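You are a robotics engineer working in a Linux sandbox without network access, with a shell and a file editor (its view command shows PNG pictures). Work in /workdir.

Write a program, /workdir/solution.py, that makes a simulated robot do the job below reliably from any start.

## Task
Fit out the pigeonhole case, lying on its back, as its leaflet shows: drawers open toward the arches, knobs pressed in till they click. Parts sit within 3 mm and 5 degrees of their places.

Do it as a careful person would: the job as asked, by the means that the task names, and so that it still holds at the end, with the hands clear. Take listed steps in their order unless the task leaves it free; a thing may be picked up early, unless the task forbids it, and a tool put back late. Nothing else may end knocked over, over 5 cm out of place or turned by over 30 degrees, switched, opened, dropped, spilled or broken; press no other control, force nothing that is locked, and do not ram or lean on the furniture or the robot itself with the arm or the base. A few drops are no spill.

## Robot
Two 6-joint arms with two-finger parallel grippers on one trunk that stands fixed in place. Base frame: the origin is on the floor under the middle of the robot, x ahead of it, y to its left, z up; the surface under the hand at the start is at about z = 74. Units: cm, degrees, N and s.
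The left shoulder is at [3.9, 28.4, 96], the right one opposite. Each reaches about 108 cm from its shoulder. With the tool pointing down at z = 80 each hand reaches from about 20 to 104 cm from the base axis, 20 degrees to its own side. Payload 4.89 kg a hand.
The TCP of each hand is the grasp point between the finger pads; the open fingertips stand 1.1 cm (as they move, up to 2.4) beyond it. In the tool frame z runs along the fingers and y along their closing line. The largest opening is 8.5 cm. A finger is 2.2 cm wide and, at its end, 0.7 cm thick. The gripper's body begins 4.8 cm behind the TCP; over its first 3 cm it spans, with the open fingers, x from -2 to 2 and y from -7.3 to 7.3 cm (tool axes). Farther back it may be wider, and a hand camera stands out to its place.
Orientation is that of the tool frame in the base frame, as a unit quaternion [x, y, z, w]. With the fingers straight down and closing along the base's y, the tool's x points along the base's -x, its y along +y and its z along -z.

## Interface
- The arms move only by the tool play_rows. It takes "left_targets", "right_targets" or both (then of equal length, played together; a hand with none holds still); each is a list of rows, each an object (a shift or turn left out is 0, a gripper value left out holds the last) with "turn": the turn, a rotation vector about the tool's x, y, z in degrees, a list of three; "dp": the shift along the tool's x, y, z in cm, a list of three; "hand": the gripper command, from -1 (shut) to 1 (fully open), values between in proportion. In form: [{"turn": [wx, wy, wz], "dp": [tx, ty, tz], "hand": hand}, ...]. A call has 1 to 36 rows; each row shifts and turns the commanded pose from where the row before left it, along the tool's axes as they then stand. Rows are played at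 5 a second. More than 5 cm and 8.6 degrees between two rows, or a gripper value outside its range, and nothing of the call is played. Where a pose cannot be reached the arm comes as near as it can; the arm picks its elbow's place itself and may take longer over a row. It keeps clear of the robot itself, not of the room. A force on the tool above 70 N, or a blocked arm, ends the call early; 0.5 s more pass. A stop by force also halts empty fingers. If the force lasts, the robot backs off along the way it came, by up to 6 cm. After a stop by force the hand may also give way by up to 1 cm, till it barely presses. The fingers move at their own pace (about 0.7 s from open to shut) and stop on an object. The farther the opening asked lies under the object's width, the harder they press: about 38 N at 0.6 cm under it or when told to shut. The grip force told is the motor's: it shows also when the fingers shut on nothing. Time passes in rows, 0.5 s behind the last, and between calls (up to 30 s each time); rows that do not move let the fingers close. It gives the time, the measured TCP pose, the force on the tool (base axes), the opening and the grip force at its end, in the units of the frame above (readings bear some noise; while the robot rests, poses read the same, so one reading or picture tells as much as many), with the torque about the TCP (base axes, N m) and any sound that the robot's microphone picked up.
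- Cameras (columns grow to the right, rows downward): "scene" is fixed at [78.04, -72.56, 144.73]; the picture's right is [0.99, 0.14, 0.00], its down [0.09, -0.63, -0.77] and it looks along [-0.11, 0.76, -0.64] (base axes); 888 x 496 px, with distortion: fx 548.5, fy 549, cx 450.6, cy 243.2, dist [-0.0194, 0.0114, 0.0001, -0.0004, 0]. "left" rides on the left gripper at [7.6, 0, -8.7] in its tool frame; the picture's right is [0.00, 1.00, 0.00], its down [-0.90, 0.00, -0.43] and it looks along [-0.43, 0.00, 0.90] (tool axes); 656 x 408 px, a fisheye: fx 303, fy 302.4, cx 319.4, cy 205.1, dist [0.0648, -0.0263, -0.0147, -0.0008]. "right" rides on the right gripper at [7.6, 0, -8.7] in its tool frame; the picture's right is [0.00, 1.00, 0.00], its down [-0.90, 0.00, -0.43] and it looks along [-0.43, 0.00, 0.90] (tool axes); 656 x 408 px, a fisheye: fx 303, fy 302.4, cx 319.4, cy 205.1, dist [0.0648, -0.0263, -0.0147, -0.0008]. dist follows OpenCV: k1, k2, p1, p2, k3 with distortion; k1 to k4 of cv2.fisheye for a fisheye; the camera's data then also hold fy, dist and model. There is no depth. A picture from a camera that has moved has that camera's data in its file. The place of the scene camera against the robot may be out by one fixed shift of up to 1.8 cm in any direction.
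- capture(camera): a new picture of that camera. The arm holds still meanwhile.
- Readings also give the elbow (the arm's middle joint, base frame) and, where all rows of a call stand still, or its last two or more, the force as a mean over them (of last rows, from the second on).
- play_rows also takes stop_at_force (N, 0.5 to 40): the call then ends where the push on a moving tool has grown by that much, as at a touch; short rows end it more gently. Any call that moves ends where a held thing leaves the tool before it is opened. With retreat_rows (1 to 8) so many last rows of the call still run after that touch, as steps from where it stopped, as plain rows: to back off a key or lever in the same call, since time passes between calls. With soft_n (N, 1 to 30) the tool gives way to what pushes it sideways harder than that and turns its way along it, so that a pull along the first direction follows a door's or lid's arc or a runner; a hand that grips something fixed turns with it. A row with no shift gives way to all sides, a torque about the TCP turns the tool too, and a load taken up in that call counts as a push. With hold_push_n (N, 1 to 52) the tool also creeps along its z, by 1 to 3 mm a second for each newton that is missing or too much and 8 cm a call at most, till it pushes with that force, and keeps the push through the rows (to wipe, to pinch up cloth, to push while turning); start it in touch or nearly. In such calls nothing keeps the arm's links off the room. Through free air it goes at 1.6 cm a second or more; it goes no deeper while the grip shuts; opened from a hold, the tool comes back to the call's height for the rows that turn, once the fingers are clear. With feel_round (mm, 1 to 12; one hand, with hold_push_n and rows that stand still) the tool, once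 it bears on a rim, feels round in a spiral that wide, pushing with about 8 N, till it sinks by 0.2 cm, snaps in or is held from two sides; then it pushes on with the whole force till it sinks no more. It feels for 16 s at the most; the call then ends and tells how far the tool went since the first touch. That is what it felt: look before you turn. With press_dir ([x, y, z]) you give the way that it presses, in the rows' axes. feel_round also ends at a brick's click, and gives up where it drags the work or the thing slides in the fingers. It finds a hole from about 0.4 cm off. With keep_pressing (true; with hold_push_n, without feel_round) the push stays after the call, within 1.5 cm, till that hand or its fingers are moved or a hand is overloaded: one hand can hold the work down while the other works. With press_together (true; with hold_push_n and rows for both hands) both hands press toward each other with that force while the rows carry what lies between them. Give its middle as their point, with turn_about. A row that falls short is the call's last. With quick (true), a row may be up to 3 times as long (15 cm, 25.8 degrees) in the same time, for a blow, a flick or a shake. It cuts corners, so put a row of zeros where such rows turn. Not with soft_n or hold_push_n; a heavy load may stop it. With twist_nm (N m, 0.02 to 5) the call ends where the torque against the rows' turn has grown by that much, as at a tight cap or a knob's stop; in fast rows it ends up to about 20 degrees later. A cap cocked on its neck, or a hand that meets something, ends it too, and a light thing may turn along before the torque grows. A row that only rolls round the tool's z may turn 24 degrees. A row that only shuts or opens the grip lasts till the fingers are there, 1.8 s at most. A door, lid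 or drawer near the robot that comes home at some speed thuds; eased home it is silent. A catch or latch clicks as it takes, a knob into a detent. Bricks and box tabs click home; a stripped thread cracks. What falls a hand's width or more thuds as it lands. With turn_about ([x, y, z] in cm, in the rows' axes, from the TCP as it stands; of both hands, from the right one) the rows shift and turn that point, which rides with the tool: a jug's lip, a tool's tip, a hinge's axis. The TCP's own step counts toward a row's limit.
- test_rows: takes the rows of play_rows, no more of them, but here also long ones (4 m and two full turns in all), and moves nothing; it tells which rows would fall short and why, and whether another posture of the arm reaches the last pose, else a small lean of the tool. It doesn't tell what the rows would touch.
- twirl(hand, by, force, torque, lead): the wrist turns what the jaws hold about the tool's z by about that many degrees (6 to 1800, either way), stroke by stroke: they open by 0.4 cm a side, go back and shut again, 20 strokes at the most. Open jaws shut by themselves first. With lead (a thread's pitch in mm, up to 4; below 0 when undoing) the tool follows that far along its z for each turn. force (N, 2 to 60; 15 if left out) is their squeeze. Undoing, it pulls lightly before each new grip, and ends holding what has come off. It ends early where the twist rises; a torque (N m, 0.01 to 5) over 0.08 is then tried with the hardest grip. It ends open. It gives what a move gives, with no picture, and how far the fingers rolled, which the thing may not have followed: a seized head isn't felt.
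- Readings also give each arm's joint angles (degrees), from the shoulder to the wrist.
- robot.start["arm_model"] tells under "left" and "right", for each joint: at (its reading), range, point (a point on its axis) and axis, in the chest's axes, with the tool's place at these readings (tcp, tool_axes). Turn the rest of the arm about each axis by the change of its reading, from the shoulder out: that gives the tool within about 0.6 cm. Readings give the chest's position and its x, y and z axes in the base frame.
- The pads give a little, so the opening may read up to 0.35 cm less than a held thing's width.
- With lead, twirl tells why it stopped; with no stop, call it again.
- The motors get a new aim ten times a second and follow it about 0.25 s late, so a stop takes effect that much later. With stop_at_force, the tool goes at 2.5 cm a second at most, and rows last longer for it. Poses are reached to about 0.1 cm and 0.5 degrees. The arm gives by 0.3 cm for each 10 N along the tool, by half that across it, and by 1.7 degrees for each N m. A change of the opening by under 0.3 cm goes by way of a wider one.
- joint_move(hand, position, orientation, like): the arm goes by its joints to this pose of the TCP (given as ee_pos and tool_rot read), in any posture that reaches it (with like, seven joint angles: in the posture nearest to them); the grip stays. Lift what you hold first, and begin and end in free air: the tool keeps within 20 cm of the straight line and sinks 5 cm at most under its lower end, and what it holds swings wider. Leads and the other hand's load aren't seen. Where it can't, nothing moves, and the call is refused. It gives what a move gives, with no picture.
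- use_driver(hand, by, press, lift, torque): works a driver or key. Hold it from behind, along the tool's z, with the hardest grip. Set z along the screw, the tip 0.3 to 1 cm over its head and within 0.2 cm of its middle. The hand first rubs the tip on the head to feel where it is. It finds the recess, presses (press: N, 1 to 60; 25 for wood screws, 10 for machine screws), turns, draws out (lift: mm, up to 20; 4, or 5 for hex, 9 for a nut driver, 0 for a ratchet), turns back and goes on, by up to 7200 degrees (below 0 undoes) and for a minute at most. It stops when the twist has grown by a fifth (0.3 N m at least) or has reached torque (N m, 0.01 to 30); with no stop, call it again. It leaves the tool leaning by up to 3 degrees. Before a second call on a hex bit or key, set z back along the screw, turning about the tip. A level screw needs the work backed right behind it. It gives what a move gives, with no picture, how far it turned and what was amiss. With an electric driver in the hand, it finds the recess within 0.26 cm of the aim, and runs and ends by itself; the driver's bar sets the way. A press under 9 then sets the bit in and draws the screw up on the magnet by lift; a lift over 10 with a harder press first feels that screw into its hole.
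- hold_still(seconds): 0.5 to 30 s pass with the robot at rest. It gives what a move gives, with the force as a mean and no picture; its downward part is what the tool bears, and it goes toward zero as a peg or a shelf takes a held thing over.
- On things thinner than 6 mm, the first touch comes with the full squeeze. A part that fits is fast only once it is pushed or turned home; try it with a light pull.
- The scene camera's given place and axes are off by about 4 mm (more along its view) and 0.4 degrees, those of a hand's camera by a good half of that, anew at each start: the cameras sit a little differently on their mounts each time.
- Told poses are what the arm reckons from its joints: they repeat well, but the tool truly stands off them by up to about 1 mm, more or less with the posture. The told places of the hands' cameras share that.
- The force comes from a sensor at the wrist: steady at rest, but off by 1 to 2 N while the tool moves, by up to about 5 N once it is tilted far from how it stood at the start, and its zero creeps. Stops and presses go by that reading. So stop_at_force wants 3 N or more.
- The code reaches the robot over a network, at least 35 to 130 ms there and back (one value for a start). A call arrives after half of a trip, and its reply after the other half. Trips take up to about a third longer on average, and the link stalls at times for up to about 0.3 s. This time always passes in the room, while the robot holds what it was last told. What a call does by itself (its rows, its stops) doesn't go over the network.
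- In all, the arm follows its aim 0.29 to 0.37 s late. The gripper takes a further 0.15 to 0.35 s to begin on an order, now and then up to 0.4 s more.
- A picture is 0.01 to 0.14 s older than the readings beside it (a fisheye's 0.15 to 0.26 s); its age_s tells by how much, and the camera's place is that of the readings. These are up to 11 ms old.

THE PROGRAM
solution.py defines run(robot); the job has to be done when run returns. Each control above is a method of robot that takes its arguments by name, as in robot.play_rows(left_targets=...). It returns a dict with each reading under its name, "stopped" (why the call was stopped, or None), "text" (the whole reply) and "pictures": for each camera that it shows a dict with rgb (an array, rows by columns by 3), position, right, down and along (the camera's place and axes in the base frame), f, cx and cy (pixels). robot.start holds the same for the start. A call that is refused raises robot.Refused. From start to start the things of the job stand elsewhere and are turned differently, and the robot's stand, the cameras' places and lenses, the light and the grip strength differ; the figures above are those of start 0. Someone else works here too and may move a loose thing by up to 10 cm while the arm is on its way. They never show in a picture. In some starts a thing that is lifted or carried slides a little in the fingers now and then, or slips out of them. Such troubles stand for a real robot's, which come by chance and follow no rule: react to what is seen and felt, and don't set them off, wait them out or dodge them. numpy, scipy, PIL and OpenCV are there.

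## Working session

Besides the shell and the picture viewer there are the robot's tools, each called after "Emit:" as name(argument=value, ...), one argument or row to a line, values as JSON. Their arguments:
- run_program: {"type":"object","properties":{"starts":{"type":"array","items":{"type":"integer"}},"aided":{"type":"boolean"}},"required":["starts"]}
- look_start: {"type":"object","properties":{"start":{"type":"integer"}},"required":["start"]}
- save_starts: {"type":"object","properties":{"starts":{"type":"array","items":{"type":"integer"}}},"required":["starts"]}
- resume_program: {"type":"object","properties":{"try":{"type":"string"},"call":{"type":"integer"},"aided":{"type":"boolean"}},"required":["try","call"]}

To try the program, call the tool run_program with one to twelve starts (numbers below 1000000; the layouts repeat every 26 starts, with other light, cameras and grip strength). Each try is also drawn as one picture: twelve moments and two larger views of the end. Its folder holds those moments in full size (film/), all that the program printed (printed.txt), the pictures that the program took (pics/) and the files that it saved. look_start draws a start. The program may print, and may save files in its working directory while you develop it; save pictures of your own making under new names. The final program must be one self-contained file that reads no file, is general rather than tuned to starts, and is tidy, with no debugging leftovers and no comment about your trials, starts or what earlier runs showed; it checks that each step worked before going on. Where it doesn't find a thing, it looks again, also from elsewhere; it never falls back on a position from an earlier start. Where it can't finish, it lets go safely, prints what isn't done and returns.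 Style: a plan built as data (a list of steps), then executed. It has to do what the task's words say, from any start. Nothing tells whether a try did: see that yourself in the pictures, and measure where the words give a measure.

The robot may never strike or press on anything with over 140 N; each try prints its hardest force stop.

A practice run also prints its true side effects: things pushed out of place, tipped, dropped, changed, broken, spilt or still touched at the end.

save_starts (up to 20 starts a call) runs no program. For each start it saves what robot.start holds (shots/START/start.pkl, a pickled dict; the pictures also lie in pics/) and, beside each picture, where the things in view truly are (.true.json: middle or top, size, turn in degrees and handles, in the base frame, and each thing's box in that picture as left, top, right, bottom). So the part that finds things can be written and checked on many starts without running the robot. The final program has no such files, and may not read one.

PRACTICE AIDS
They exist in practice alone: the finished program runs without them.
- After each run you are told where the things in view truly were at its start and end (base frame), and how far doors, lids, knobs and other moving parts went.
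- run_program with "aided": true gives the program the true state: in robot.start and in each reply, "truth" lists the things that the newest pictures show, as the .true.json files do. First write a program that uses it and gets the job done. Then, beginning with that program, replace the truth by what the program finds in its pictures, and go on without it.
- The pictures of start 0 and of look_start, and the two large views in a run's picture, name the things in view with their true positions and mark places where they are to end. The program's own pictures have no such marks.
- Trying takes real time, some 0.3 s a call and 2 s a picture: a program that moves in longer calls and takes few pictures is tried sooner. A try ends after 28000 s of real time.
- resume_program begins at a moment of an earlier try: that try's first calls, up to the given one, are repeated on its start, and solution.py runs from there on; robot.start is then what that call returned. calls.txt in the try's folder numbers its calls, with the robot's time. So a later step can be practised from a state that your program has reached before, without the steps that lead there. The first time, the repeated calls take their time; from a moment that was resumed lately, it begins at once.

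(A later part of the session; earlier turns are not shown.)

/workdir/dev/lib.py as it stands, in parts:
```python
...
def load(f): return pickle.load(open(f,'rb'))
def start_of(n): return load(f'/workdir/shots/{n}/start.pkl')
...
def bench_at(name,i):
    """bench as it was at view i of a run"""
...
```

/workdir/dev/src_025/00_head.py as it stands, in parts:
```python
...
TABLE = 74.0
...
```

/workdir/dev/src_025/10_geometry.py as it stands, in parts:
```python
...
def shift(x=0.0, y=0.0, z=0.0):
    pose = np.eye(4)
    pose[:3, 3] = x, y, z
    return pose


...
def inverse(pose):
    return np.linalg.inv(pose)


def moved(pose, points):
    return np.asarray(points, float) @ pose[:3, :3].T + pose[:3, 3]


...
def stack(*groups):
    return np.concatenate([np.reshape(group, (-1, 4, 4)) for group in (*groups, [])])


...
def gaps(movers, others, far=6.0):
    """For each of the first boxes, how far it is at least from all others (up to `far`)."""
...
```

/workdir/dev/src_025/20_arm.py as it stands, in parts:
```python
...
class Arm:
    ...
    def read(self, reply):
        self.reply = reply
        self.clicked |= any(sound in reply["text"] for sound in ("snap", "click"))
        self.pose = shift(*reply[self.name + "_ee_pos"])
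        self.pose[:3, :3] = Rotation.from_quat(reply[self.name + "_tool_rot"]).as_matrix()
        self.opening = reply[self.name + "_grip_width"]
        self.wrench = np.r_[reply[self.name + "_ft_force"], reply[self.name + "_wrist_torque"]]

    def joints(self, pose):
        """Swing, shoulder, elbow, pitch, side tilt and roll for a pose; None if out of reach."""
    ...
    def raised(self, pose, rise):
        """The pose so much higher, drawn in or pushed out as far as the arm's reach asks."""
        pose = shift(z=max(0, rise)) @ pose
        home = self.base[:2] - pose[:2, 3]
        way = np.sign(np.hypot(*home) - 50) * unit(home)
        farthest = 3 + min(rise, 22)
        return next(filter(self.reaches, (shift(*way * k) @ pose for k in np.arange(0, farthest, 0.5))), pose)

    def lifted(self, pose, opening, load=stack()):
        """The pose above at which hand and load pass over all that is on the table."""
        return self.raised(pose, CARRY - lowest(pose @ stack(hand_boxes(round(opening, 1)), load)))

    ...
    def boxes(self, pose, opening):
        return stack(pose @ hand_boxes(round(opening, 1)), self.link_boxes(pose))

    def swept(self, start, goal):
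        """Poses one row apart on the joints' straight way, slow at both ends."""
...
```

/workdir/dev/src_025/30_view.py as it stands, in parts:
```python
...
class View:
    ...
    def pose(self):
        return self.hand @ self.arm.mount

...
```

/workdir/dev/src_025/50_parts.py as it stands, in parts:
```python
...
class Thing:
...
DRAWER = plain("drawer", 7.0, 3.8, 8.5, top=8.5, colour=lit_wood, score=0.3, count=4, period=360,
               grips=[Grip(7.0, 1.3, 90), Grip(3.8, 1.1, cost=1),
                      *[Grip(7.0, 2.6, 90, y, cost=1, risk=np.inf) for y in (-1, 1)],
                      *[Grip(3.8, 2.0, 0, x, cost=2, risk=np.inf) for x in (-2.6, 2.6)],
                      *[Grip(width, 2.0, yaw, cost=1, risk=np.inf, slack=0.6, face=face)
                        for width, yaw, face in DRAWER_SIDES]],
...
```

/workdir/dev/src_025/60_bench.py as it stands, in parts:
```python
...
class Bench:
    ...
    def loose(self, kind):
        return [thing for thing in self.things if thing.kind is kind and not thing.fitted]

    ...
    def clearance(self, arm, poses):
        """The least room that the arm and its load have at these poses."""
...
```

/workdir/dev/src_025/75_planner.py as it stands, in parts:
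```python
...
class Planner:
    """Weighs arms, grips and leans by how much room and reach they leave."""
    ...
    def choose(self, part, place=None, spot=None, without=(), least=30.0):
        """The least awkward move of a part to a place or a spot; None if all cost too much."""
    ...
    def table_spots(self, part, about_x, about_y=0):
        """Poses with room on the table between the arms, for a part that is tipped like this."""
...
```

Emit:
run_program(
  starts=[0,2,3,5,7,17,14,20],
  aided=true,
)

```text
start 0: the program ran to its end; ended at 884 s after 429 calls; force stops 0; side effects: none; picture: runs/025_start0/film.png
truly, at the start (base frame, cm): pigeonhole case middle [64.9, 12.9, 79.2], turned -45.0 degrees; grooved divider middle [41.9, 37.0, 78.6], turned -45.0 degrees; grooved divider middle [45.3, 33.6, 78.6], turned -45.0 degrees; grooved divider middle [48.7, 30.2, 78.6], turned -45.0 degrees; shelf slat middle [79.7, -9.4, 78.6], turned -45.0 degrees; stamp drawer middle [28.6, 25.4, 78.2], turned -107.0 degrees; arched valance middle [46.8, 13.8, 74.4], turned 128.0 degrees; shelf slat middle [82.8, -6.3, 78.6], turned -45.0 degrees; stamp drawer middle [40.2, 9.5, 78.2], turned 38.0 degrees; arched valance middle [62.2, -15.7, 74.4], turned -10.0 degrees; shelf slat middle [85.9, -3.2, 78.6], turned -45.0 degrees; stamp drawer middle [33.9, 18.2, 78.2], turned -55.0 degrees; arched valance middle [59.2, -4.2, 74.4], turned -30.0 degrees; shelf slat middle [89.0, -0.1, 78.6], turned -45.0 degrees; stamp drawer middle [49.1, 1.0, 78.2], turned 127.0 degrees; arched valance middle [74.5, -9.1, 74.4], turned 137.0 degrees
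truly, at the end (base frame, cm): pigeonhole case middle [64.9, 12.9, 79.2], turned -45.0 degrees; grooved divider middle [41.9, 37.0, 78.6], turned -45.0 degrees; grooved divider middle [45.3, 33.6, 78.6], turned -45.0 degrees; grooved divider middle [48.7, 30.2, 78.6], turned -45.0 degrees; shelf slat middle [79.7, -9.4, 78.6], turned -45.0 degrees; stamp drawer middle [87.6, -32.5, 78.2], turned 46.0 degrees; arched valance middle [46.8, 13.8, 74.4], turned 128.0 degrees; shelf slat middle [82.8, -6.3, 78.6], turned -45.0 degrees; stamp drawer middle [42.4, 7.1, 78.2], turned -135.0 degrees; arched valance middle [62.1, -12.7, 74.4], turned -1.0 degrees; shelf slat middle [85.9, -3.2, 78.6], turned -45.0 degrees; stamp drawer middle [33.9, 18.2, 78.2], turned -55.0 degrees; arched valance middle [59.2, -4.2, 74.4], turned -30.0 degrees; shelf slat middle [89.0, -0.1, 78.6], turned -45.0 degrees; stamp drawer middle [49.1, 1.0, 78.2], turned 127.0 degrees; arched valance middle [74.5, -9.1, 74.4], turned 137.0 degrees

start 2: the program ran to its end; ended at 778 s after 375 calls; force stops 0; side effects: none; picture: runs/025_start2/film.png
truly, at the start (base frame, cm): pigeonhole case middle [68.4, 23.5, 79.2], turned -45.0 degrees; grooved divider middle [45.5, 47.6, 78.6], turned -45.0 degrees; grooved divider middle [48.9, 44.2, 78.6], turned -45.0 degrees; grooved divider middle [52.3, 40.8, 78.6], turned -45.0 degrees; shelf slat middle [83.2, 1.2, 78.6], turned -45.0 degrees; stamp drawer middle [37.3, 36.4, 78.2], turned 73.0 degrees; arched valance middle [58.5, 3.5, 74.4], turned -4.0 degrees; shelf slat middle [86.3, 4.3, 78.6], turned -45.0 degrees; stamp drawer middle [35.0, 26.7, 78.2], turned -37.0 degrees; arched valance middle [68.8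, -5.2, 74.4], turned -46.0 degrees; shelf slat middle [89.4, 7.4, 78.6], turned -45.0 degrees; stamp drawer middle [44.1, 29.2, 78.2], turned 122.0 degrees; arched valance middle [64.1, 7.8, 74.4], turned -37.0 degrees; shelf slat middle [92.6, 10.5, 78.6], turned -45.0 degrees; stamp drawer middle [47.4, 17.3, 78.2], turned 7.0 degrees; arched valance middle [73.1, 0.2, 74.4], turned -42.0 degrees
truly, at the end (base frame, cm): pigeonhole case middle [68.4, 23.5, 79.2], turned -45.0 degrees; grooved divider middle [45.5, 47.6, 78.6], turned -45.0 degrees; grooved divider middle [48.9, 44.2, 78.6], turned -45.0 degrees; grooved divider middle [52.3, 40.8, 78.6], turned -45.0 degrees; shelf slat middle [83.2, 1.2, 78.6], turned -45.0 degrees; stamp drawer middle [37.3, 36.4, 78.2], turned 73.0 degrees; arched valance middle [58.5, 3.5, 74.4], turned -4.0 degrees; shelf slat middle [86.3, 4.3, 78.6], turned -45.0 degrees; stamp drawer middle [57.1, 57.4, 78.2], turned -135.0 degrees; arched valance middle [68.8, -5.2, 74.4], turned -46.0 degrees; shelf slat middle [89.4, 7.4, 78.6], turned -45.0 degrees; stamp drawer middle [44.1, 29.2, 78.2], turned 122.0 degrees; arched valance middle [60.3, 12.2, 74.4], turned -27.0 degrees; shelf slat middle [92.6, 10.5, 78.6], turned -45.0 degrees; stamp drawer middle [87.0, -17.5, 78.2], turned -135.0 degrees; arched valance middle [73.1, 0.2, 74.4], turned -42.0 degrees

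start 3: the program ran to its end; ended at 1004 s after 478 calls; force stops 0; side effects: none; picture: runs/025_start3/film.png
truly, at the start (base frame, cm): pigeonhole case middle [67.9, 9.7, 79.2], turned -54.0 degrees; grooved divider middle [41.9, 29.9, 78.6], turned -45.0 degrees; grooved divider middle [45.3, 26.5, 78.6], turned -45.0 degrees; grooved divider middle [48.7, 23.1, 78.6], turned -45.0 degrees; shelf slat middle [79.7, -16.5, 78.6], turned -45.0 degrees; stamp drawer middle [29.3, 17.8, 78.2], turned -94.0 degrees; arched valance middle [54.8, -2.6, 74.4], turned 132.0 degrees; shelf slat middle [82.8, -13.4, 78.6], turned -45.0 degrees; stamp drawer middle [36.2, 11.3, 78.2], turned -123.0 degrees; arched valance middle [63.8, -23.3, 74.4], turned -126.0 degrees; shelf slat middle [85.9, -10.3, 78.6], turned -45.0 degrees; stamp drawer middle [45.8, 0.6, 78.2], turned 33.0 degrees; arched valance middle [61.0, -9.8, 74.4], turned -46.0 degrees; shelf slat middle [89.0, -7.1, 78.6], turned -45.0 degrees; stamp drawer middle [50.6, -10.5, 78.2], turned -13.0 degrees; arched valance middle [69.7, -18.7, 74.4], turned -54.0 degrees
truly, at the end (base frame, cm): pigeonhole case middle [67.9, 9.7, 79.2], turned -54.0 degrees; grooved divider middle [41.9, 29.9, 78.6], turned -45.0 degrees; grooved divider middle [45.3, 26.5, 78.6], turned -45.0 degrees; grooved divider middle [48.7, 23.1, 78.6], turned -45.0 degrees; shelf slat middle [79.7, -16.5, 78.6], turned -45.0 degrees; stamp drawer middle [29.3, 17.8, 78.2], turned -94.0 degrees; arched valance middle [54.8, -2.6, 74.4], turned 132.0 degrees; shelf slat middle [82.8, -13.4, 78.6], turned -45.0 degrees; stamp drawer middle [35.0, 13.1, 78.2], turned 89.0 degrees; arched valance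 middle [81.2, -39.3, 75.3], turned 179.0 degrees; shelf slat middle [85.9, -10.3, 78.6], turned -45.0 degrees; stamp drawer middle [44.9, -1.1, 78.2], turned 133.0 degrees; arched valance middle [61.0, -9.8, 74.4], turned -46.0 degrees; shelf slat middle [89.0, -7.1, 78.6], turned -45.0 degrees; stamp drawer middle [50.6, -10.5, 78.2], turned -13.0 degrees; arched valance middle [69.7, -18.7, 74.4], turned -54.0 degrees

start 5: the program ran to its end; ended at 778 s after 372 calls; force stops 0; side effects: none; picture: runs/025_start5/film.png
truly, at the start (base frame, cm): pigeonhole case middle [63.9, 5.6, 79.2], turned -46.0 degrees; grooved divider middle [41.9, 29.9, 78.6], turned -45.0 degrees; grooved divider middle [45.3, 26.5, 78.6], turned -45.0 degrees; grooved divider middle [48.7, 23.1, 78.6], turned -45.0 degrees; shelf slat middle [79.7, -16.5, 78.6], turned -45.0 degrees; stamp drawer middle [44.8, -2.4, 78.2], turned 128.0 degrees; arched valance middle [77.0, 13.4, 74.4], turned -55.0 degrees; shelf slat middle [82.8, -13.4, 78.6], turned -45.0 degrees; stamp drawer middle [27.8, 17.7, 78.2], turned 87.0 degrees; arched valance middle [93.5, 0.5, 74.4], turned 150.0 degrees; shelf slat middle [85.9, -10.3, 78.6], turned -45.0 degrees; stamp drawer middle [38.2, 8.7, 78.2], turned -145.0 degrees; arched valance middle [69.0, 24.1, 74.4], turned 106.0 degrees; shelf slat middle [89.0, -7.1, 78.6], turned -45.0 degrees; stamp drawer middle [53.5, -8.6, 78.2], turned -49.0 degrees; arched valance middle [65.7, -14.9, 74.4], turned -36.0 degrees
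truly, at the end (base frame, cm): pigeonhole case middle [63.9, 5.6, 79.2], turned -46.0 degrees; grooved divider middle [41.9, 29.9, 78.6], turned -45.0 degrees; grooved divider middle [45.3, 26.5, 78.6], turned -45.0 degrees; grooved divider middle [48.7, 23.1, 78.6], turned -45.0 degrees; shelf slat middle [79.7, -16.5, 78.6], turned -45.0 degrees; stamp drawer middle [44.8, -2.4, 78.2], turned 128.0 degrees; arched valance middle [77.0, 13.4, 74.4], turned -55.0 degrees; shelf slat middle [82.8, -13.4, 78.6], turned -45.0 degrees; stamp drawer middle [27.8, 17.7, 78.2], turned 87.0 degrees; arched valance middle [93.5, 0.5, 74.4], turned 150.0 degrees; shelf slat middle [85.9, -10.3, 78.6], turned -45.0 degrees; stamp drawer middle [34.2, 8.5, 78.2], turned -135.0 degrees; arched valance middle [69.0, 24.1, 74.4], turned 106.0 degrees; shelf slat middle [89.0, -7.1, 78.6], turned -45.0 degrees; stamp drawer middle [54.1, -11.3, 78.2], turned -44.0 degrees; arched valance middle [65.7, -14.9, 74.4], turned -36.0 degrees

start 7: the program ran to its end; ended at 529 s after 241 calls; force stops 0; side effects: none; picture: runs/025_start7/film.png
truly, at the start (base frame, cm): pigeonhole case middle [50.0, -36.8, 79.2], turned -90.0 degrees; grooved divider middle [50.8, -3.5, 78.6], turned -90.0 degrees; grooved divider middle [50.8, -8.3, 78.6], turned -90.0 degrees; grooved divider middle [50.8, -13.1, 78.6], turned -90.0 degrees; shelf slat middle [44.7, -63.0, 78.6], turned -90.0 degrees; stamp drawer middle [30.9, -3.6, 78.2], turned -108.0 degrees; arched valance middle [30.4, -41.6, 74.4], turned 103.0 degrees; shelf slat middle [49.1, -63.0, 78.6], turned -90.0 degrees; stamp drawer middle [62.3, -22.2, 78.2], turned 96.0 degrees; arched valance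 middle [29.0, -55.8, 74.4], turned -74.0 degrees; shelf slat middle [53.5, -63.0, 78.6], turned -90.0 degrees; stamp drawer middle [29.9, -24.2, 78.2], turned -44.0 degrees; arched valance middle [36.7, -43.6, 74.4], turned -88.0 degrees; shelf slat middle [57.9, -63.0, 78.6], turned -90.0 degrees; stamp drawer middle [36.0, -33.3, 78.2], turned -88.0 degrees; arched valance middle [38.6, -57.6, 74.4], turned 13.0 degrees
truly, at the end (base frame, cm): pigeonhole case middle [50.0, -36.8, 79.2], turned -90.0 degrees; grooved divider middle [50.8, -3.5, 78.6], turned -90.0 degrees; grooved divider middle [50.8, -8.3, 78.6], turned -90.0 degrees; grooved divider middle [50.8, -13.1, 78.6], turned -90.0 degrees; shelf slat middle [44.7, -63.0, 78.6], turned -90.0 degrees; stamp drawer middle [35.4, -8.5, 78.2], turned 0.0 degrees; arched valance middle [30.4, -41.6, 74.4], turned 103.0 degrees; shelf slat middle [49.1, -63.0, 78.6], turned -90.0 degrees; stamp drawer middle [67.6, -5.1, 78.2], turned -91.0 degrees; arched valance middle [29.0, -55.8, 74.4], turned -74.0 degrees; shelf slat middle [53.5, -63.0, 78.6], turned -90.0 degrees; stamp drawer middle [29.9, -24.2, 78.2], turned -44.0 degrees; arched valance middle [36.7, -43.6, 74.4], turned -88.0 degrees; shelf slat middle [57.9, -63.0, 78.6], turned -90.0 degrees; stamp drawer middle [36.0, -33.3, 78.2], turned -88.0 degrees; arched valance middle [38.6, -57.6, 74.4], turned 13.0 degrees

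start 17: the program ran to its end; ended at 817 s after 371 calls; force stops 0; side effects: none; picture: runs/025_start17/film.png
truly, at the start (base frame, cm): pigeonhole case middle [67.9, 15.3, 79.2], turned -68.0 degrees; grooved divider middle [41.9, 37.0, 78.6], turned -45.0 degrees; grooved divider middle [45.3, 33.6, 78.6], turned -45.0 degrees; grooved divider middle [48.7, 30.2, 78.6], turned -45.0 degrees; shelf slat middle [79.7, -9.4, 78.6], turned -45.0 degrees; stamp drawer middle [27.7, 24.2, 78.2], turned -120.0 degrees; arched valance middle [57.2, -3.5, 74.4], turned -53.0 degrees; shelf slat middle [82.8, -6.3, 78.6], turned -45.0 degrees; stamp drawer middle [35.0, 18.6, 78.2], turned -46.0 degrees; arched valance middle [47.9, -1.4, 74.4], turned -52.0 degrees; shelf slat middle [85.9, -3.2, 78.6], turned -45.0 degrees; stamp drawer middle [43.4, 11.8, 78.2], turned 132.0 degrees; arched valance middle [76.1, -13.1, 74.4], turned 135.0 degrees; shelf slat middle [89.0, -0.1, 78.6], turned -45.0 degrees; stamp drawer middle [50.2, 5.1, 78.2], turned -59.0 degrees; arched valance middle [66.1, -15.9, 74.4], turned 141.0 degrees
truly, at the end (base frame, cm): pigeonhole case middle [67.9, 15.3, 79.2], turned -68.0 degrees; grooved divider middle [41.9, 37.0, 78.6], turned -45.0 degrees; grooved divider middle [45.3, 33.6, 78.6], turned -45.0 degrees; grooved divider middle [48.7, 30.2, 78.6], turned -45.0 degrees; shelf slat middle [79.7, -9.4, 78.6], turned -45.0 degrees; stamp drawer middle [27.7, 24.2, 78.2], turned -120.0 degrees; arched valance middle [57.2, -3.5, 74.4], turned -53.0 degrees; shelf slat middle [82.8, -6.3, 78.6], turned -45.0 degrees; stamp drawer middle [42.5, 12.4, 78.2], turned 136.0 degrees; arched valance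 middle [56.6, 43.3, 75.3], turned 0.0 degrees; shelf slat middle [85.9, -3.2, 78.6], turned -45.0 degrees; stamp drawer middle [87.7, -21.4, 78.2], turned 90.0 degrees; arched valance middle [76.1, -13.1, 74.4], turned 135.0 degrees; shelf slat middle [89.0, -0.1, 78.6], turned -45.0 degrees; stamp drawer middle [50.2, 5.1, 78.2], turned -59.0 degrees; arched valance middle [66.1, -15.9, 74.4], turned 141.0 degrees

start 14: the program ran to its end; ended at 1264 s after 583 calls; force stops 0; side effects: none; picture: runs/025_start14/film.png
truly, at the start (base frame, cm): pigeonhole case middle [72.0, 5.8, 79.2], turned -45.0 degrees; grooved divider middle [49.0, 29.9, 78.6], turned -45.0 degrees; grooved divider middle [52.4, 26.5, 78.6], turned -45.0 degrees; grooved divider middle [55.8, 23.1, 78.6], turned -45.0 degrees; shelf slat middle [86.8, -16.5, 78.6], turned -45.0 degrees; stamp drawer middle [39.8, 15.3, 78.2], turned -19.0 degrees; arched valance middle [66.7, -16.3, 74.4], turned -34.0 degrees; shelf slat middle [89.9, -13.4, 78.6], turned -45.0 degrees; stamp drawer middle [48.2, 5.2, 78.2], turned -118.0 degrees; arched valance middle [105.7, -29.0, 74.4], turned 97.0 degrees; shelf slat middle [93.0, -10.3, 78.6], turned -45.0 degrees; stamp drawer middle [58.3, 0.4, 78.2], turned 129.0 degrees; arched valance middle [70.7, -11.2, 74.4], turned -45.0 degrees; shelf slat middle [96.1, -7.1, 78.6], turned -45.0 degrees; stamp drawer middle [54.7, -8.4, 78.2], turned -172.0 degrees; arched valance middle [72.5, -24.2, 74.4], turned -2.0 degrees
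truly, at the end (base frame, cm): pigeonhole case middle [72.0, 5.8, 79.2], turned -45.0 degrees; grooved divider middle [49.0, 29.9, 78.6], turned -45.0 degrees; grooved divider middle [52.4, 26.5, 78.6], turned -45.0 degrees; grooved divider middle [55.8, 23.1, 78.6], turned -45.0 degrees; shelf slat middle [86.8, -16.5, 78.6], turned -45.0 degrees; stamp drawer middle [39.8, 15.3, 78.2], turned -19.0 degrees; arched valance middle [66.7, -16.3, 74.4], turned -34.0 degrees; shelf slat middle [89.9, -13.4, 78.6], turned -45.0 degrees; stamp drawer middle [66.9, 35.7, 78.2], turned 178.0 degrees; arched valance middle [91.1, -35.5, 74.4], turned 43.0 degrees; shelf slat middle [93.0, -10.3, 78.6], turned -45.0 degrees; stamp drawer middle [49.2, 2.0, 78.2], turned 134.0 degrees; arched valance middle [70.7, -11.2, 74.4], turned -45.0 degrees; shelf slat middle [96.1, -7.1, 78.6], turned -45.0 degrees; stamp drawer middle [54.7, -8.4, 78.2], turned -172.0 degrees; arched valance middle [72.5, -24.2, 74.4], turned -2.0 degrees

start 20: the program ran to its end; ended at 988 s after 494 calls; force stops 0; side effects: none; picture: runs/025_start20/film.png
truly, at the start (base frame, cm): pigeonhole case middle [74.0, 17.9, 79.2], turned 144.0 degrees; grooved divider middle [45.5, 40.5, 78.6], turned -45.0 degrees; grooved divider middle [48.9, 37.1, 78.6], turned -45.0 degrees; grooved divider middle [52.3, 33.7, 78.6], turned -45.0 degrees; shelf slat middle [83.2, -5.9, 78.6], turned -45.0 degrees; stamp drawer middle [42.7, 20.6, 78.2], turned -66.0 degrees; arched valance middle [64.0, -2.4, 74.4], turned 72.0 degrees; shelf slat middle [86.3, -2.8, 78.6], turned -45.0 degrees; stamp drawer middle [37.2, 14.7, 78.2], turned -27.0 degrees; arched valance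 middle [74.4, -22.5, 74.4], turned -39.0 degrees; shelf slat middle [89.4, 0.4, 78.6], turned -45.0 degrees; stamp drawer middle [31.3, 29.6, 78.2], turned -175.0 degrees; arched valance middle [59.9, 5.4, 74.4], turned -7.0 degrees; shelf slat middle [92.6, 3.5, 78.6], turned -45.0 degrees; stamp drawer middle [49.2, 12.2, 78.2], turned -41.0 degrees; arched valance middle [90.5, -21.3, 74.4], turned 44.0 degrees
truly, at the end (base frame, cm): pigeonhole case middle [74.0, 17.9, 79.2], turned 144.0 degrees; grooved divider middle [45.5, 40.5, 78.6], turned -45.0 degrees; grooved divider middle [48.9, 37.1, 78.6], turned -45.0 degrees; grooved divider middle [52.3, 33.7, 78.6], turned -45.0 degrees; shelf slat middle [83.2, -5.9, 78.6], turned -45.0 degrees; stamp drawer middle [42.7, 20.6, 78.2], turned -66.0 degrees; arched valance middle [57.3, 50.2, 75.3], turned 45.0 degrees; shelf slat middle [86.3, -2.8, 78.6], turned -45.0 degrees; stamp drawer middle [37.2, 14.7, 78.2], turned -27.0 degrees; arched valance middle [74.4, -22.5, 74.4], turned -39.0 degrees; shelf slat middle [89.4, 0.4, 78.6], turned -45.0 degrees; stamp drawer middle [65.3, -3.1, 78.2], turned -1.0 degrees; arched valance middle [59.9, 5.4, 74.4], turned -7.0 degrees; shelf slat middle [92.6, 3.5, 78.6], turned -45.0 degrees; stamp drawer middle [45.6, 11.0, 78.2], turned 45.0 degrees; arched valance middle [90.5, -21.3, 74.4], turned 44.0 degrees
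```

```bash
cd /workdir; for r in 0 2 3 5 7 17 14 20; do echo == $r; grep -E "trouble|leant|RESULT|ROUND|EXC| move | recover |thud" runs/025_start$r/notes.txt | cut -c1-150 | sed 's/c[0-9]* v/v/' ; done
```

```text
== 0
158s v26 ROUND drawer [(90, 0)]
269s v32 move drawer True right [107.39 -24.00 75.81] 89.53 G(7.0,1.3,90,0.0,0.0) False 39.53 50.00 4.48
431s v46 RESULT [0, 0, 0, 0]
431s v46 ROUND valance [(90, 0)]
537s v53 move valance True left [61.98 43.90 75.23] 90.29 G(7.7,0.5,90,-0.9,0.0) False 60.29 30.00 7.79
649s v60 RESULT [0, 0, 0, 0]
649s v60 ROUND drawer [(-90, 0)]
740s v70 move drawer True right [98.88 -26.83 75.92] 89.49 G(7.0,1.3,90,0.0,0.0) False 39.49 50.00 4.47
864s v82 RESULT [0, 0, 0, 0]
864s v82 ROUND valance [(-90, 0)]
864s v82 RESULT [0, 0, 0, 0]
== 2
157s v26 ROUND drawer [(90, 0)]
308s v38 move drawer True left [82.70 -13.12 75.87] 90.34 G(7.0,2.0,90,0.0,0.0) True 30.34 60.00 5.82
453s v50 RESULT [0, 0, 0, 0]
453s v50 ROUND valance [(90, 0)]
490s v52 trouble the valance is not in the fingers
525s v56 RESULT [0, 0, 0, 0]
525s v56 ROUND drawer [(90, 0)]
628s v66 move drawer True right [99.72 -24.76 75.90] 89.65 G(7.0,1.3,90,0.0,0.0) False 39.65 50.00 4.48
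759s v78 RESULT [0, 0, 0, 0]
759s v78 ROUND valance [(-90, 0)]
759s v78 RESULT [0, 0, 0, 0]
== 3
162s v27 ROUND drawer [(0, 90)]
274s v36 move drawer True right [101.20 -30.47 77.45] 90.06 G(3.8,1.1,0,0.0,0.0) False 55.07 35.00 5.50
448s v49 RESULT [0, 0, 0, 0]
448s v49 ROUND valance [(90, 0)]
448s v49 RESULT [0, 0, 0, 0]
448s v49 ROUND drawer [(90, 0)]
554s v59 move drawer True right [98.21 -33.34 75.86] 89.89 G(7.0,1.3,90,0.0,0.0) False 49.89 40.00 4.67
687s v71 RESULT [0, 0, 0, 0]
687s v71 ROUND valance [(-90, 0)]
996s v108 RESULT [0, 0, 0]
== 5
159s v27 ROUND drawer [(-90, 0)]
271s v36 move drawer True right [102.08 -42.52 75.92] 88.82 G(7.0,1.3,90,0.0,0.0) False 38.82 50.00 4.44
423s v50 RESULT [0, 0, 0, 0]
423s v50 ROUND valance [(-90, 0)]
423s v50 RESULT [0, 0, 0, 0]
423s v50 ROUND drawer [(-90, 0)]
543s v60 move drawer True right [96.50 -42.48 75.81] 90.30 G(7.0,1.3,90,0.0,0.0) False 40.30 50.00 6.41
576s v63 trouble the drawer is not in the fingers
576s v63 recover drawer True right [96.47 -42.50 75.80] 90.30 G(7.0,1.3,90,0.0,0.0) False 40.30 50.00 6.41
608s v70 move drawer True right [95.84 -44.86 75.81] 90.47 G(7.0,1.3,90,0.0,0.0) False 55.47 35.00 5.69
766s v83 RESULT [0, 0, 0, 0]
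766s v83 ROUND valance [(90, 0)]
766s v83 RESULT [0, 0, 0, 0]
== 7
114s v21 ROUND drawer [(90, 0), (180, 0)]
165s v24 trouble no clear way for the right hand
231s v27 RESULT [0, 0, 0, 0]
231s v27 ROUND valance [(-90, 0)]
231s v27 RESULT [0, 0, 0, 0]
231s v27 ROUND drawer [(90, 0)]
371s v38 move drawer True right [70.53 -65.14 75.91] 89.63 G(7.0,1.3,90,0.0,0.0) False 49.63 40.00 4.48
508s v50 RESULT [0, 0, 0, 0]
508s v50 ROUND valance [(90, 0)]
508s v50 RESULT [0, 0, 0, 0]
== 17
164s v26 ROUND drawer [(-90, 0)]
283s v34 move drawer True right [99.04 -44.06 75.91] 89.63 G(7.0,1.3,90,0.0,0.0) False 39.63 50.00 4.48
411s v46 RESULT [0, 0, 0, 0]
411s v46 ROUND valance [(-90, 0)]
411s v46 RESULT [0, 0, 0, 0]
411s v46 ROUND drawer [(-90, 0)]
554s v58 move drawer True right [84.92 -35.57 75.89] 89.84 G(7.0,1.3,90,0.0,0.0) False 49.85 40.00 4.58
688s v70 RESULT [0, 0, 0, 0]
688s v70 ROUND valance [(90, 0)]
795s v77 RESULT [0, 0, 0, 91]
== 14
184s v27 ROUND drawer [(0, 90)]
346s v39 RESULT [0, 0, 0, 90]
346s v39 ROUND valance [(90, 0)]
385s v42 trouble the valance is not seen in the fingers
412s v46 RESULT [0, 0, 0, 0]
412s v46 ROUND drawer [(-90, 0)]
514s v55 move drawer True left [66.79 41.31 77.53] 89.64 G(3.8,1.1,0,0.0,0.0) False 59.64 30.00 5.78
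544s v57 trouble the drawer is not where it was
544s v57 recover drawer True left [66.81 41.31 77.41] 89.64 G(3.8,1.1,0,0.0,0.0) False 59.64 30.00 5.78
610s v66 move drawer True right [105.01 -44.26 75.74] 91.01 G(7.0,1.3,90,0.0,0.0) False 41.02 50.00 5.64
760s v78 move drawer True left [70.77 44.84 77.51] 89.89 G(3.8,1.1,0,0.0,0.0) False 59.89 30.00 5.49
932s v92 RESULT [0, 0, 0, 0]
932s v92 ROUND valance [(-90, 0)]
1146s v119 move valance True right [93.68 -44.02 75.31] 89.39 G(7.7,0.5,90,0.9,0.0) False 54.39 35.00 10.41
1254s v126 RESULT [0, 0, 0, 0]
== 20
234s v36 ROUND drawer [(-90, 0)]
321s v43 move drawer True right [105.01 -31.53 75.89] 89.52 G(7.0,1.3,90,0.0,0.0) False 39.52 50.00 4.48
440s v55 RESULT [0, 0, 0, 0]
440s v55 ROUND valance [(-90, 0)]
533s v58 trouble the valance is not in the fingers
564s v62 RESULT [0, 0, 0, 0]
564s v62 ROUND drawer [(-90, 0)]
663s v72 move drawer True right [96.63 -34.23 75.92] 89.77 G(7.0,1.3,90,0.0,0.0) False 49.77 40.00 4.50
697s v75   > play_rows [] heard: thud | stopped in row 9 (right hand): the held thing left the tool; the commanded pose is now the measured one
697s v75 trouble the right hand did not get where it was sent
697s v75 recover drawer True right [96.59 -34.22 75.81] 89.77 G(7.0,1.3,90,0.0,0.0) False 49.77 40.00 4.50
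729s v82 move drawer True right [98.86 -35.96 75.94] 90.18 G(7.0,1.3,90,0.0,0.0) False 40.19 50.00 4.51
865s v94 RESULT [0, 0, 0, 0]
865s v94 ROUND valance [(90, 0)]
964s v101 RESULT [0, 0, 0, 90]
```

```bash
cd /workdir && export OMP_NUM_THREADS=1 && grep -B8 -A8 -m1 "no clear way" runs/025_start7/notes.txt | cut -c1-200; cat > dev/t86.py <<'E'
exec(open('/workdir/dev/lib.py').read())
def note(*a): pass
b,V=bench_at('025_start7',22);P=Planner(b)
seed=int(abs(start_of(7)['left_ee_pos'][2]*100));rng=np.random.default_rng(seed)
m=None
for part in sorted(b.loose(DRAWER),key=lambda p:-round(p.tilt/30)):
    spots=P.table_spots(part,90,0)
    for k in rng.permutation(len(spots)):
        m=P.choose(part,None,spots[k],least=9)
        if m: break
    if m: break
print(m.cost,m.part.pose[:3,3],m.goal[:3,3]);arm=m.arm;v=V[24]
b.things.remove(m.part);arm.load=Thing(DRAWER,inverse(m.hold));arm.opening=7.05
arm.pose=arm.lifted(shift(z=2.5)@v.hand,8.4,arm.load.boxes)
goal=arm.lifted(shift(z=1.5)@m.goal@m.hold,8.4,arm.load.boxes);print(arm.joints(arm.pose),arm.joints(goal),b.clearance(arm,[arm.pose]),b.clearance(arm,[goal]))
for height in TABLE + np.array([0, 18, 24, 30, 36, 42]):
    stops = [arm.pose, *[arm.raised(end, height - end[2, 3]) for end in (arm.pose, goal)], goal]
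    if any(arm.joints(stop) is None for stop in stops): print('none');continue
    way = [pose for a, c in zip(stops, stops[1:]) if not np.allclose(a, c) for pose in arm.swept(a, c)]
    cl=[b.clearance(arm,[p]) for p in way];k=np.argmin(cl)
    bx=stack(arm.boxes(way[k],7.05),way[k]@arm.load.boxes)
    print(height,len(way),k,round(cl[k],1),moved(inverse(b.table),way[k][:3,3]),gaps(bx,b.room).round(1),[gaps(bx,r[None]).min().round(1) for r in b.room])
E
python dev/t86.py
```

```text
114s c65 v21 cand knob 5 1.46 0.71 [63.90 -52.58 74.17] 179.46
114s c65 v21 cand knob 5 1.21 0.59 [61.01 -59.93 74.13] 179.62
114s c65 v21 cand knob 5 1.00 0.57 [27.84 -59.04 74.12] 179.75
114s c65 v21 ROUND drawer [(90, 0), (180, 0)]
114s c65 v21 lay drawer True right [62.23 -22.17 82.50] 0.00 G(7.0,2.6,90,-1,0.0) False 40.00 50.00 7.63
151s c69 v22 pick 1.00 0.97 [-0.08 -0.08 0.00 0.00 0.00 -0.10]
158s c72 v23 pick 1.00 0.95 [-0.00 -0.00 0.00 0.00 0.00 0.03]
162s c75 v24 shut 7.04 [-0.03 -0.00 -0.05 -0.00 0.28 0.00] 1.00 [-0.03 0.01 -0.00 0.00 -0.00 -0.00]
165s c76 v24 trouble no clear way for the right hand
190s c85 v24    feel [-0.01 0.01 0.52 -0.03 -0.15 0.09] [0.00 0.00 0.00] 0.00 0.00
191s c86 v24    feel [-0.00 -0.01 0.41 -0.03 -0.15 0.09] [0.00 0.00 0.00] -4.28 0.99
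193s c87 v24    feel [0.07 0.03 0.30 -0.03 -0.15 0.09] [0.20 0.00 -0.50] -1.00 3.53
194s c88 v24    feel [-0.06 0.02 0.22 0.11 0.36 0.03] [0.40 -0.11 -0.40] 2.45 2.97
195s c89 v24    feel [-0.07 0.02 0.10 0.11 0.36 0.03] [0.29 0.00 -0.10] -0.98 2.02
197s c90 v24    feel [-0.03 -0.02 0.09 -0.29 -0.01 0.02] [0.10 0.00 -0.40] -4.41 3.39
198s c91 v24    feel [0.08 -0.10 0.01 -0.03 -0.26 0.05] [0.45 0.20 0.10] -0.30 0.90
199s c92 v24    feel [0.09 0.03 0.01 -0.03 -0.22 -0.06] [-0.50 0.20 2.60] -0.27 1.18
7.632939980328318 [ 62.23 -22.17  82.5 ] [ 66.05 -89.04  75.9 ]
[ 6.23 43.07 57.59 40.28 89.69  0.26] [-34.94  51.71  59.69  12.88 138.75 106.92] 2.8000000000000185 2.8000000000000265
74.0 28 13 -3.7 [58.35 49.12 15.74] [ 6.   6.   6.   6.   6.   6.   6.   6.   6.  -0.1  6.   6.   6.   4.   6.   6. ] [np.float64(6.0), np.float64(6.0), np.float64(-0.1), np.float64(6.0), np.float64(6.0), np.float64(6.0), np.float64(6.0)]
92.0 30 13 -3.2 [58.33 49.05 16.61] [ 6.   6.   6.   6.   6.   6.   6.   6.   6.  -0.   6.   6.   6.   4.1  6.   6. ] [np.float64(6.0), np.float64(6.0), np.float64(-0.0), np.float64(6.0), np.float64(6.0), np.float64(6.0), np.float64(6.0)]
98.0 34 16 -2.7 [61.46 49.08 21.2 ] [6.  6.  6.  6.  6.  6.  6.  6.  6.  0.2 6.  6.  6.  4.1 6.  6. ] [np.float64(6.0), np.float64(6.0), np.float64(0.2), np.float64(6.0), np.float64(6.0), np.float64(6.0), np.float64(6.0)]
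104.0 38 17 0.1 [58.31 48.97 27.17] [6.  6.  6.  6.  6.  6.  6.  6.  6.  0.1 6.  6.  6.  4.1 6.  6. ] [np.float64(6.0), np.float64(6.0), np.float64(0.1), np.float64(6.0), np.float64(6.0), np.float64(6.0), np.float64(6.0)]
110.0 42 19 0.1 [58.32 48.98 33.17] [6.  6.  6.  6.  6.  6.  6.  6.  6.  0.1 6.  6.  6.  4.1 6.  6. ] [np.float64(6.0), np.float64(6.0), np.float64(0.1), np.float64(6.0), np.float64(6.0), np.float64(6.0), np.float64(6.0)]
116.0 47 22 -0.0 [58.34 49.08 39.22] [ 6.  6.  6.  6.  6.  6.  6.  6.  6. -0.  6.  6.  6.  4.  6.  6.] [np.float64(6.0), np.float64(6.0), np.float64(-0.0), np.float64(6.0), np.float64(6.0), np.float64(6.0), np.float64(6.0)]
```

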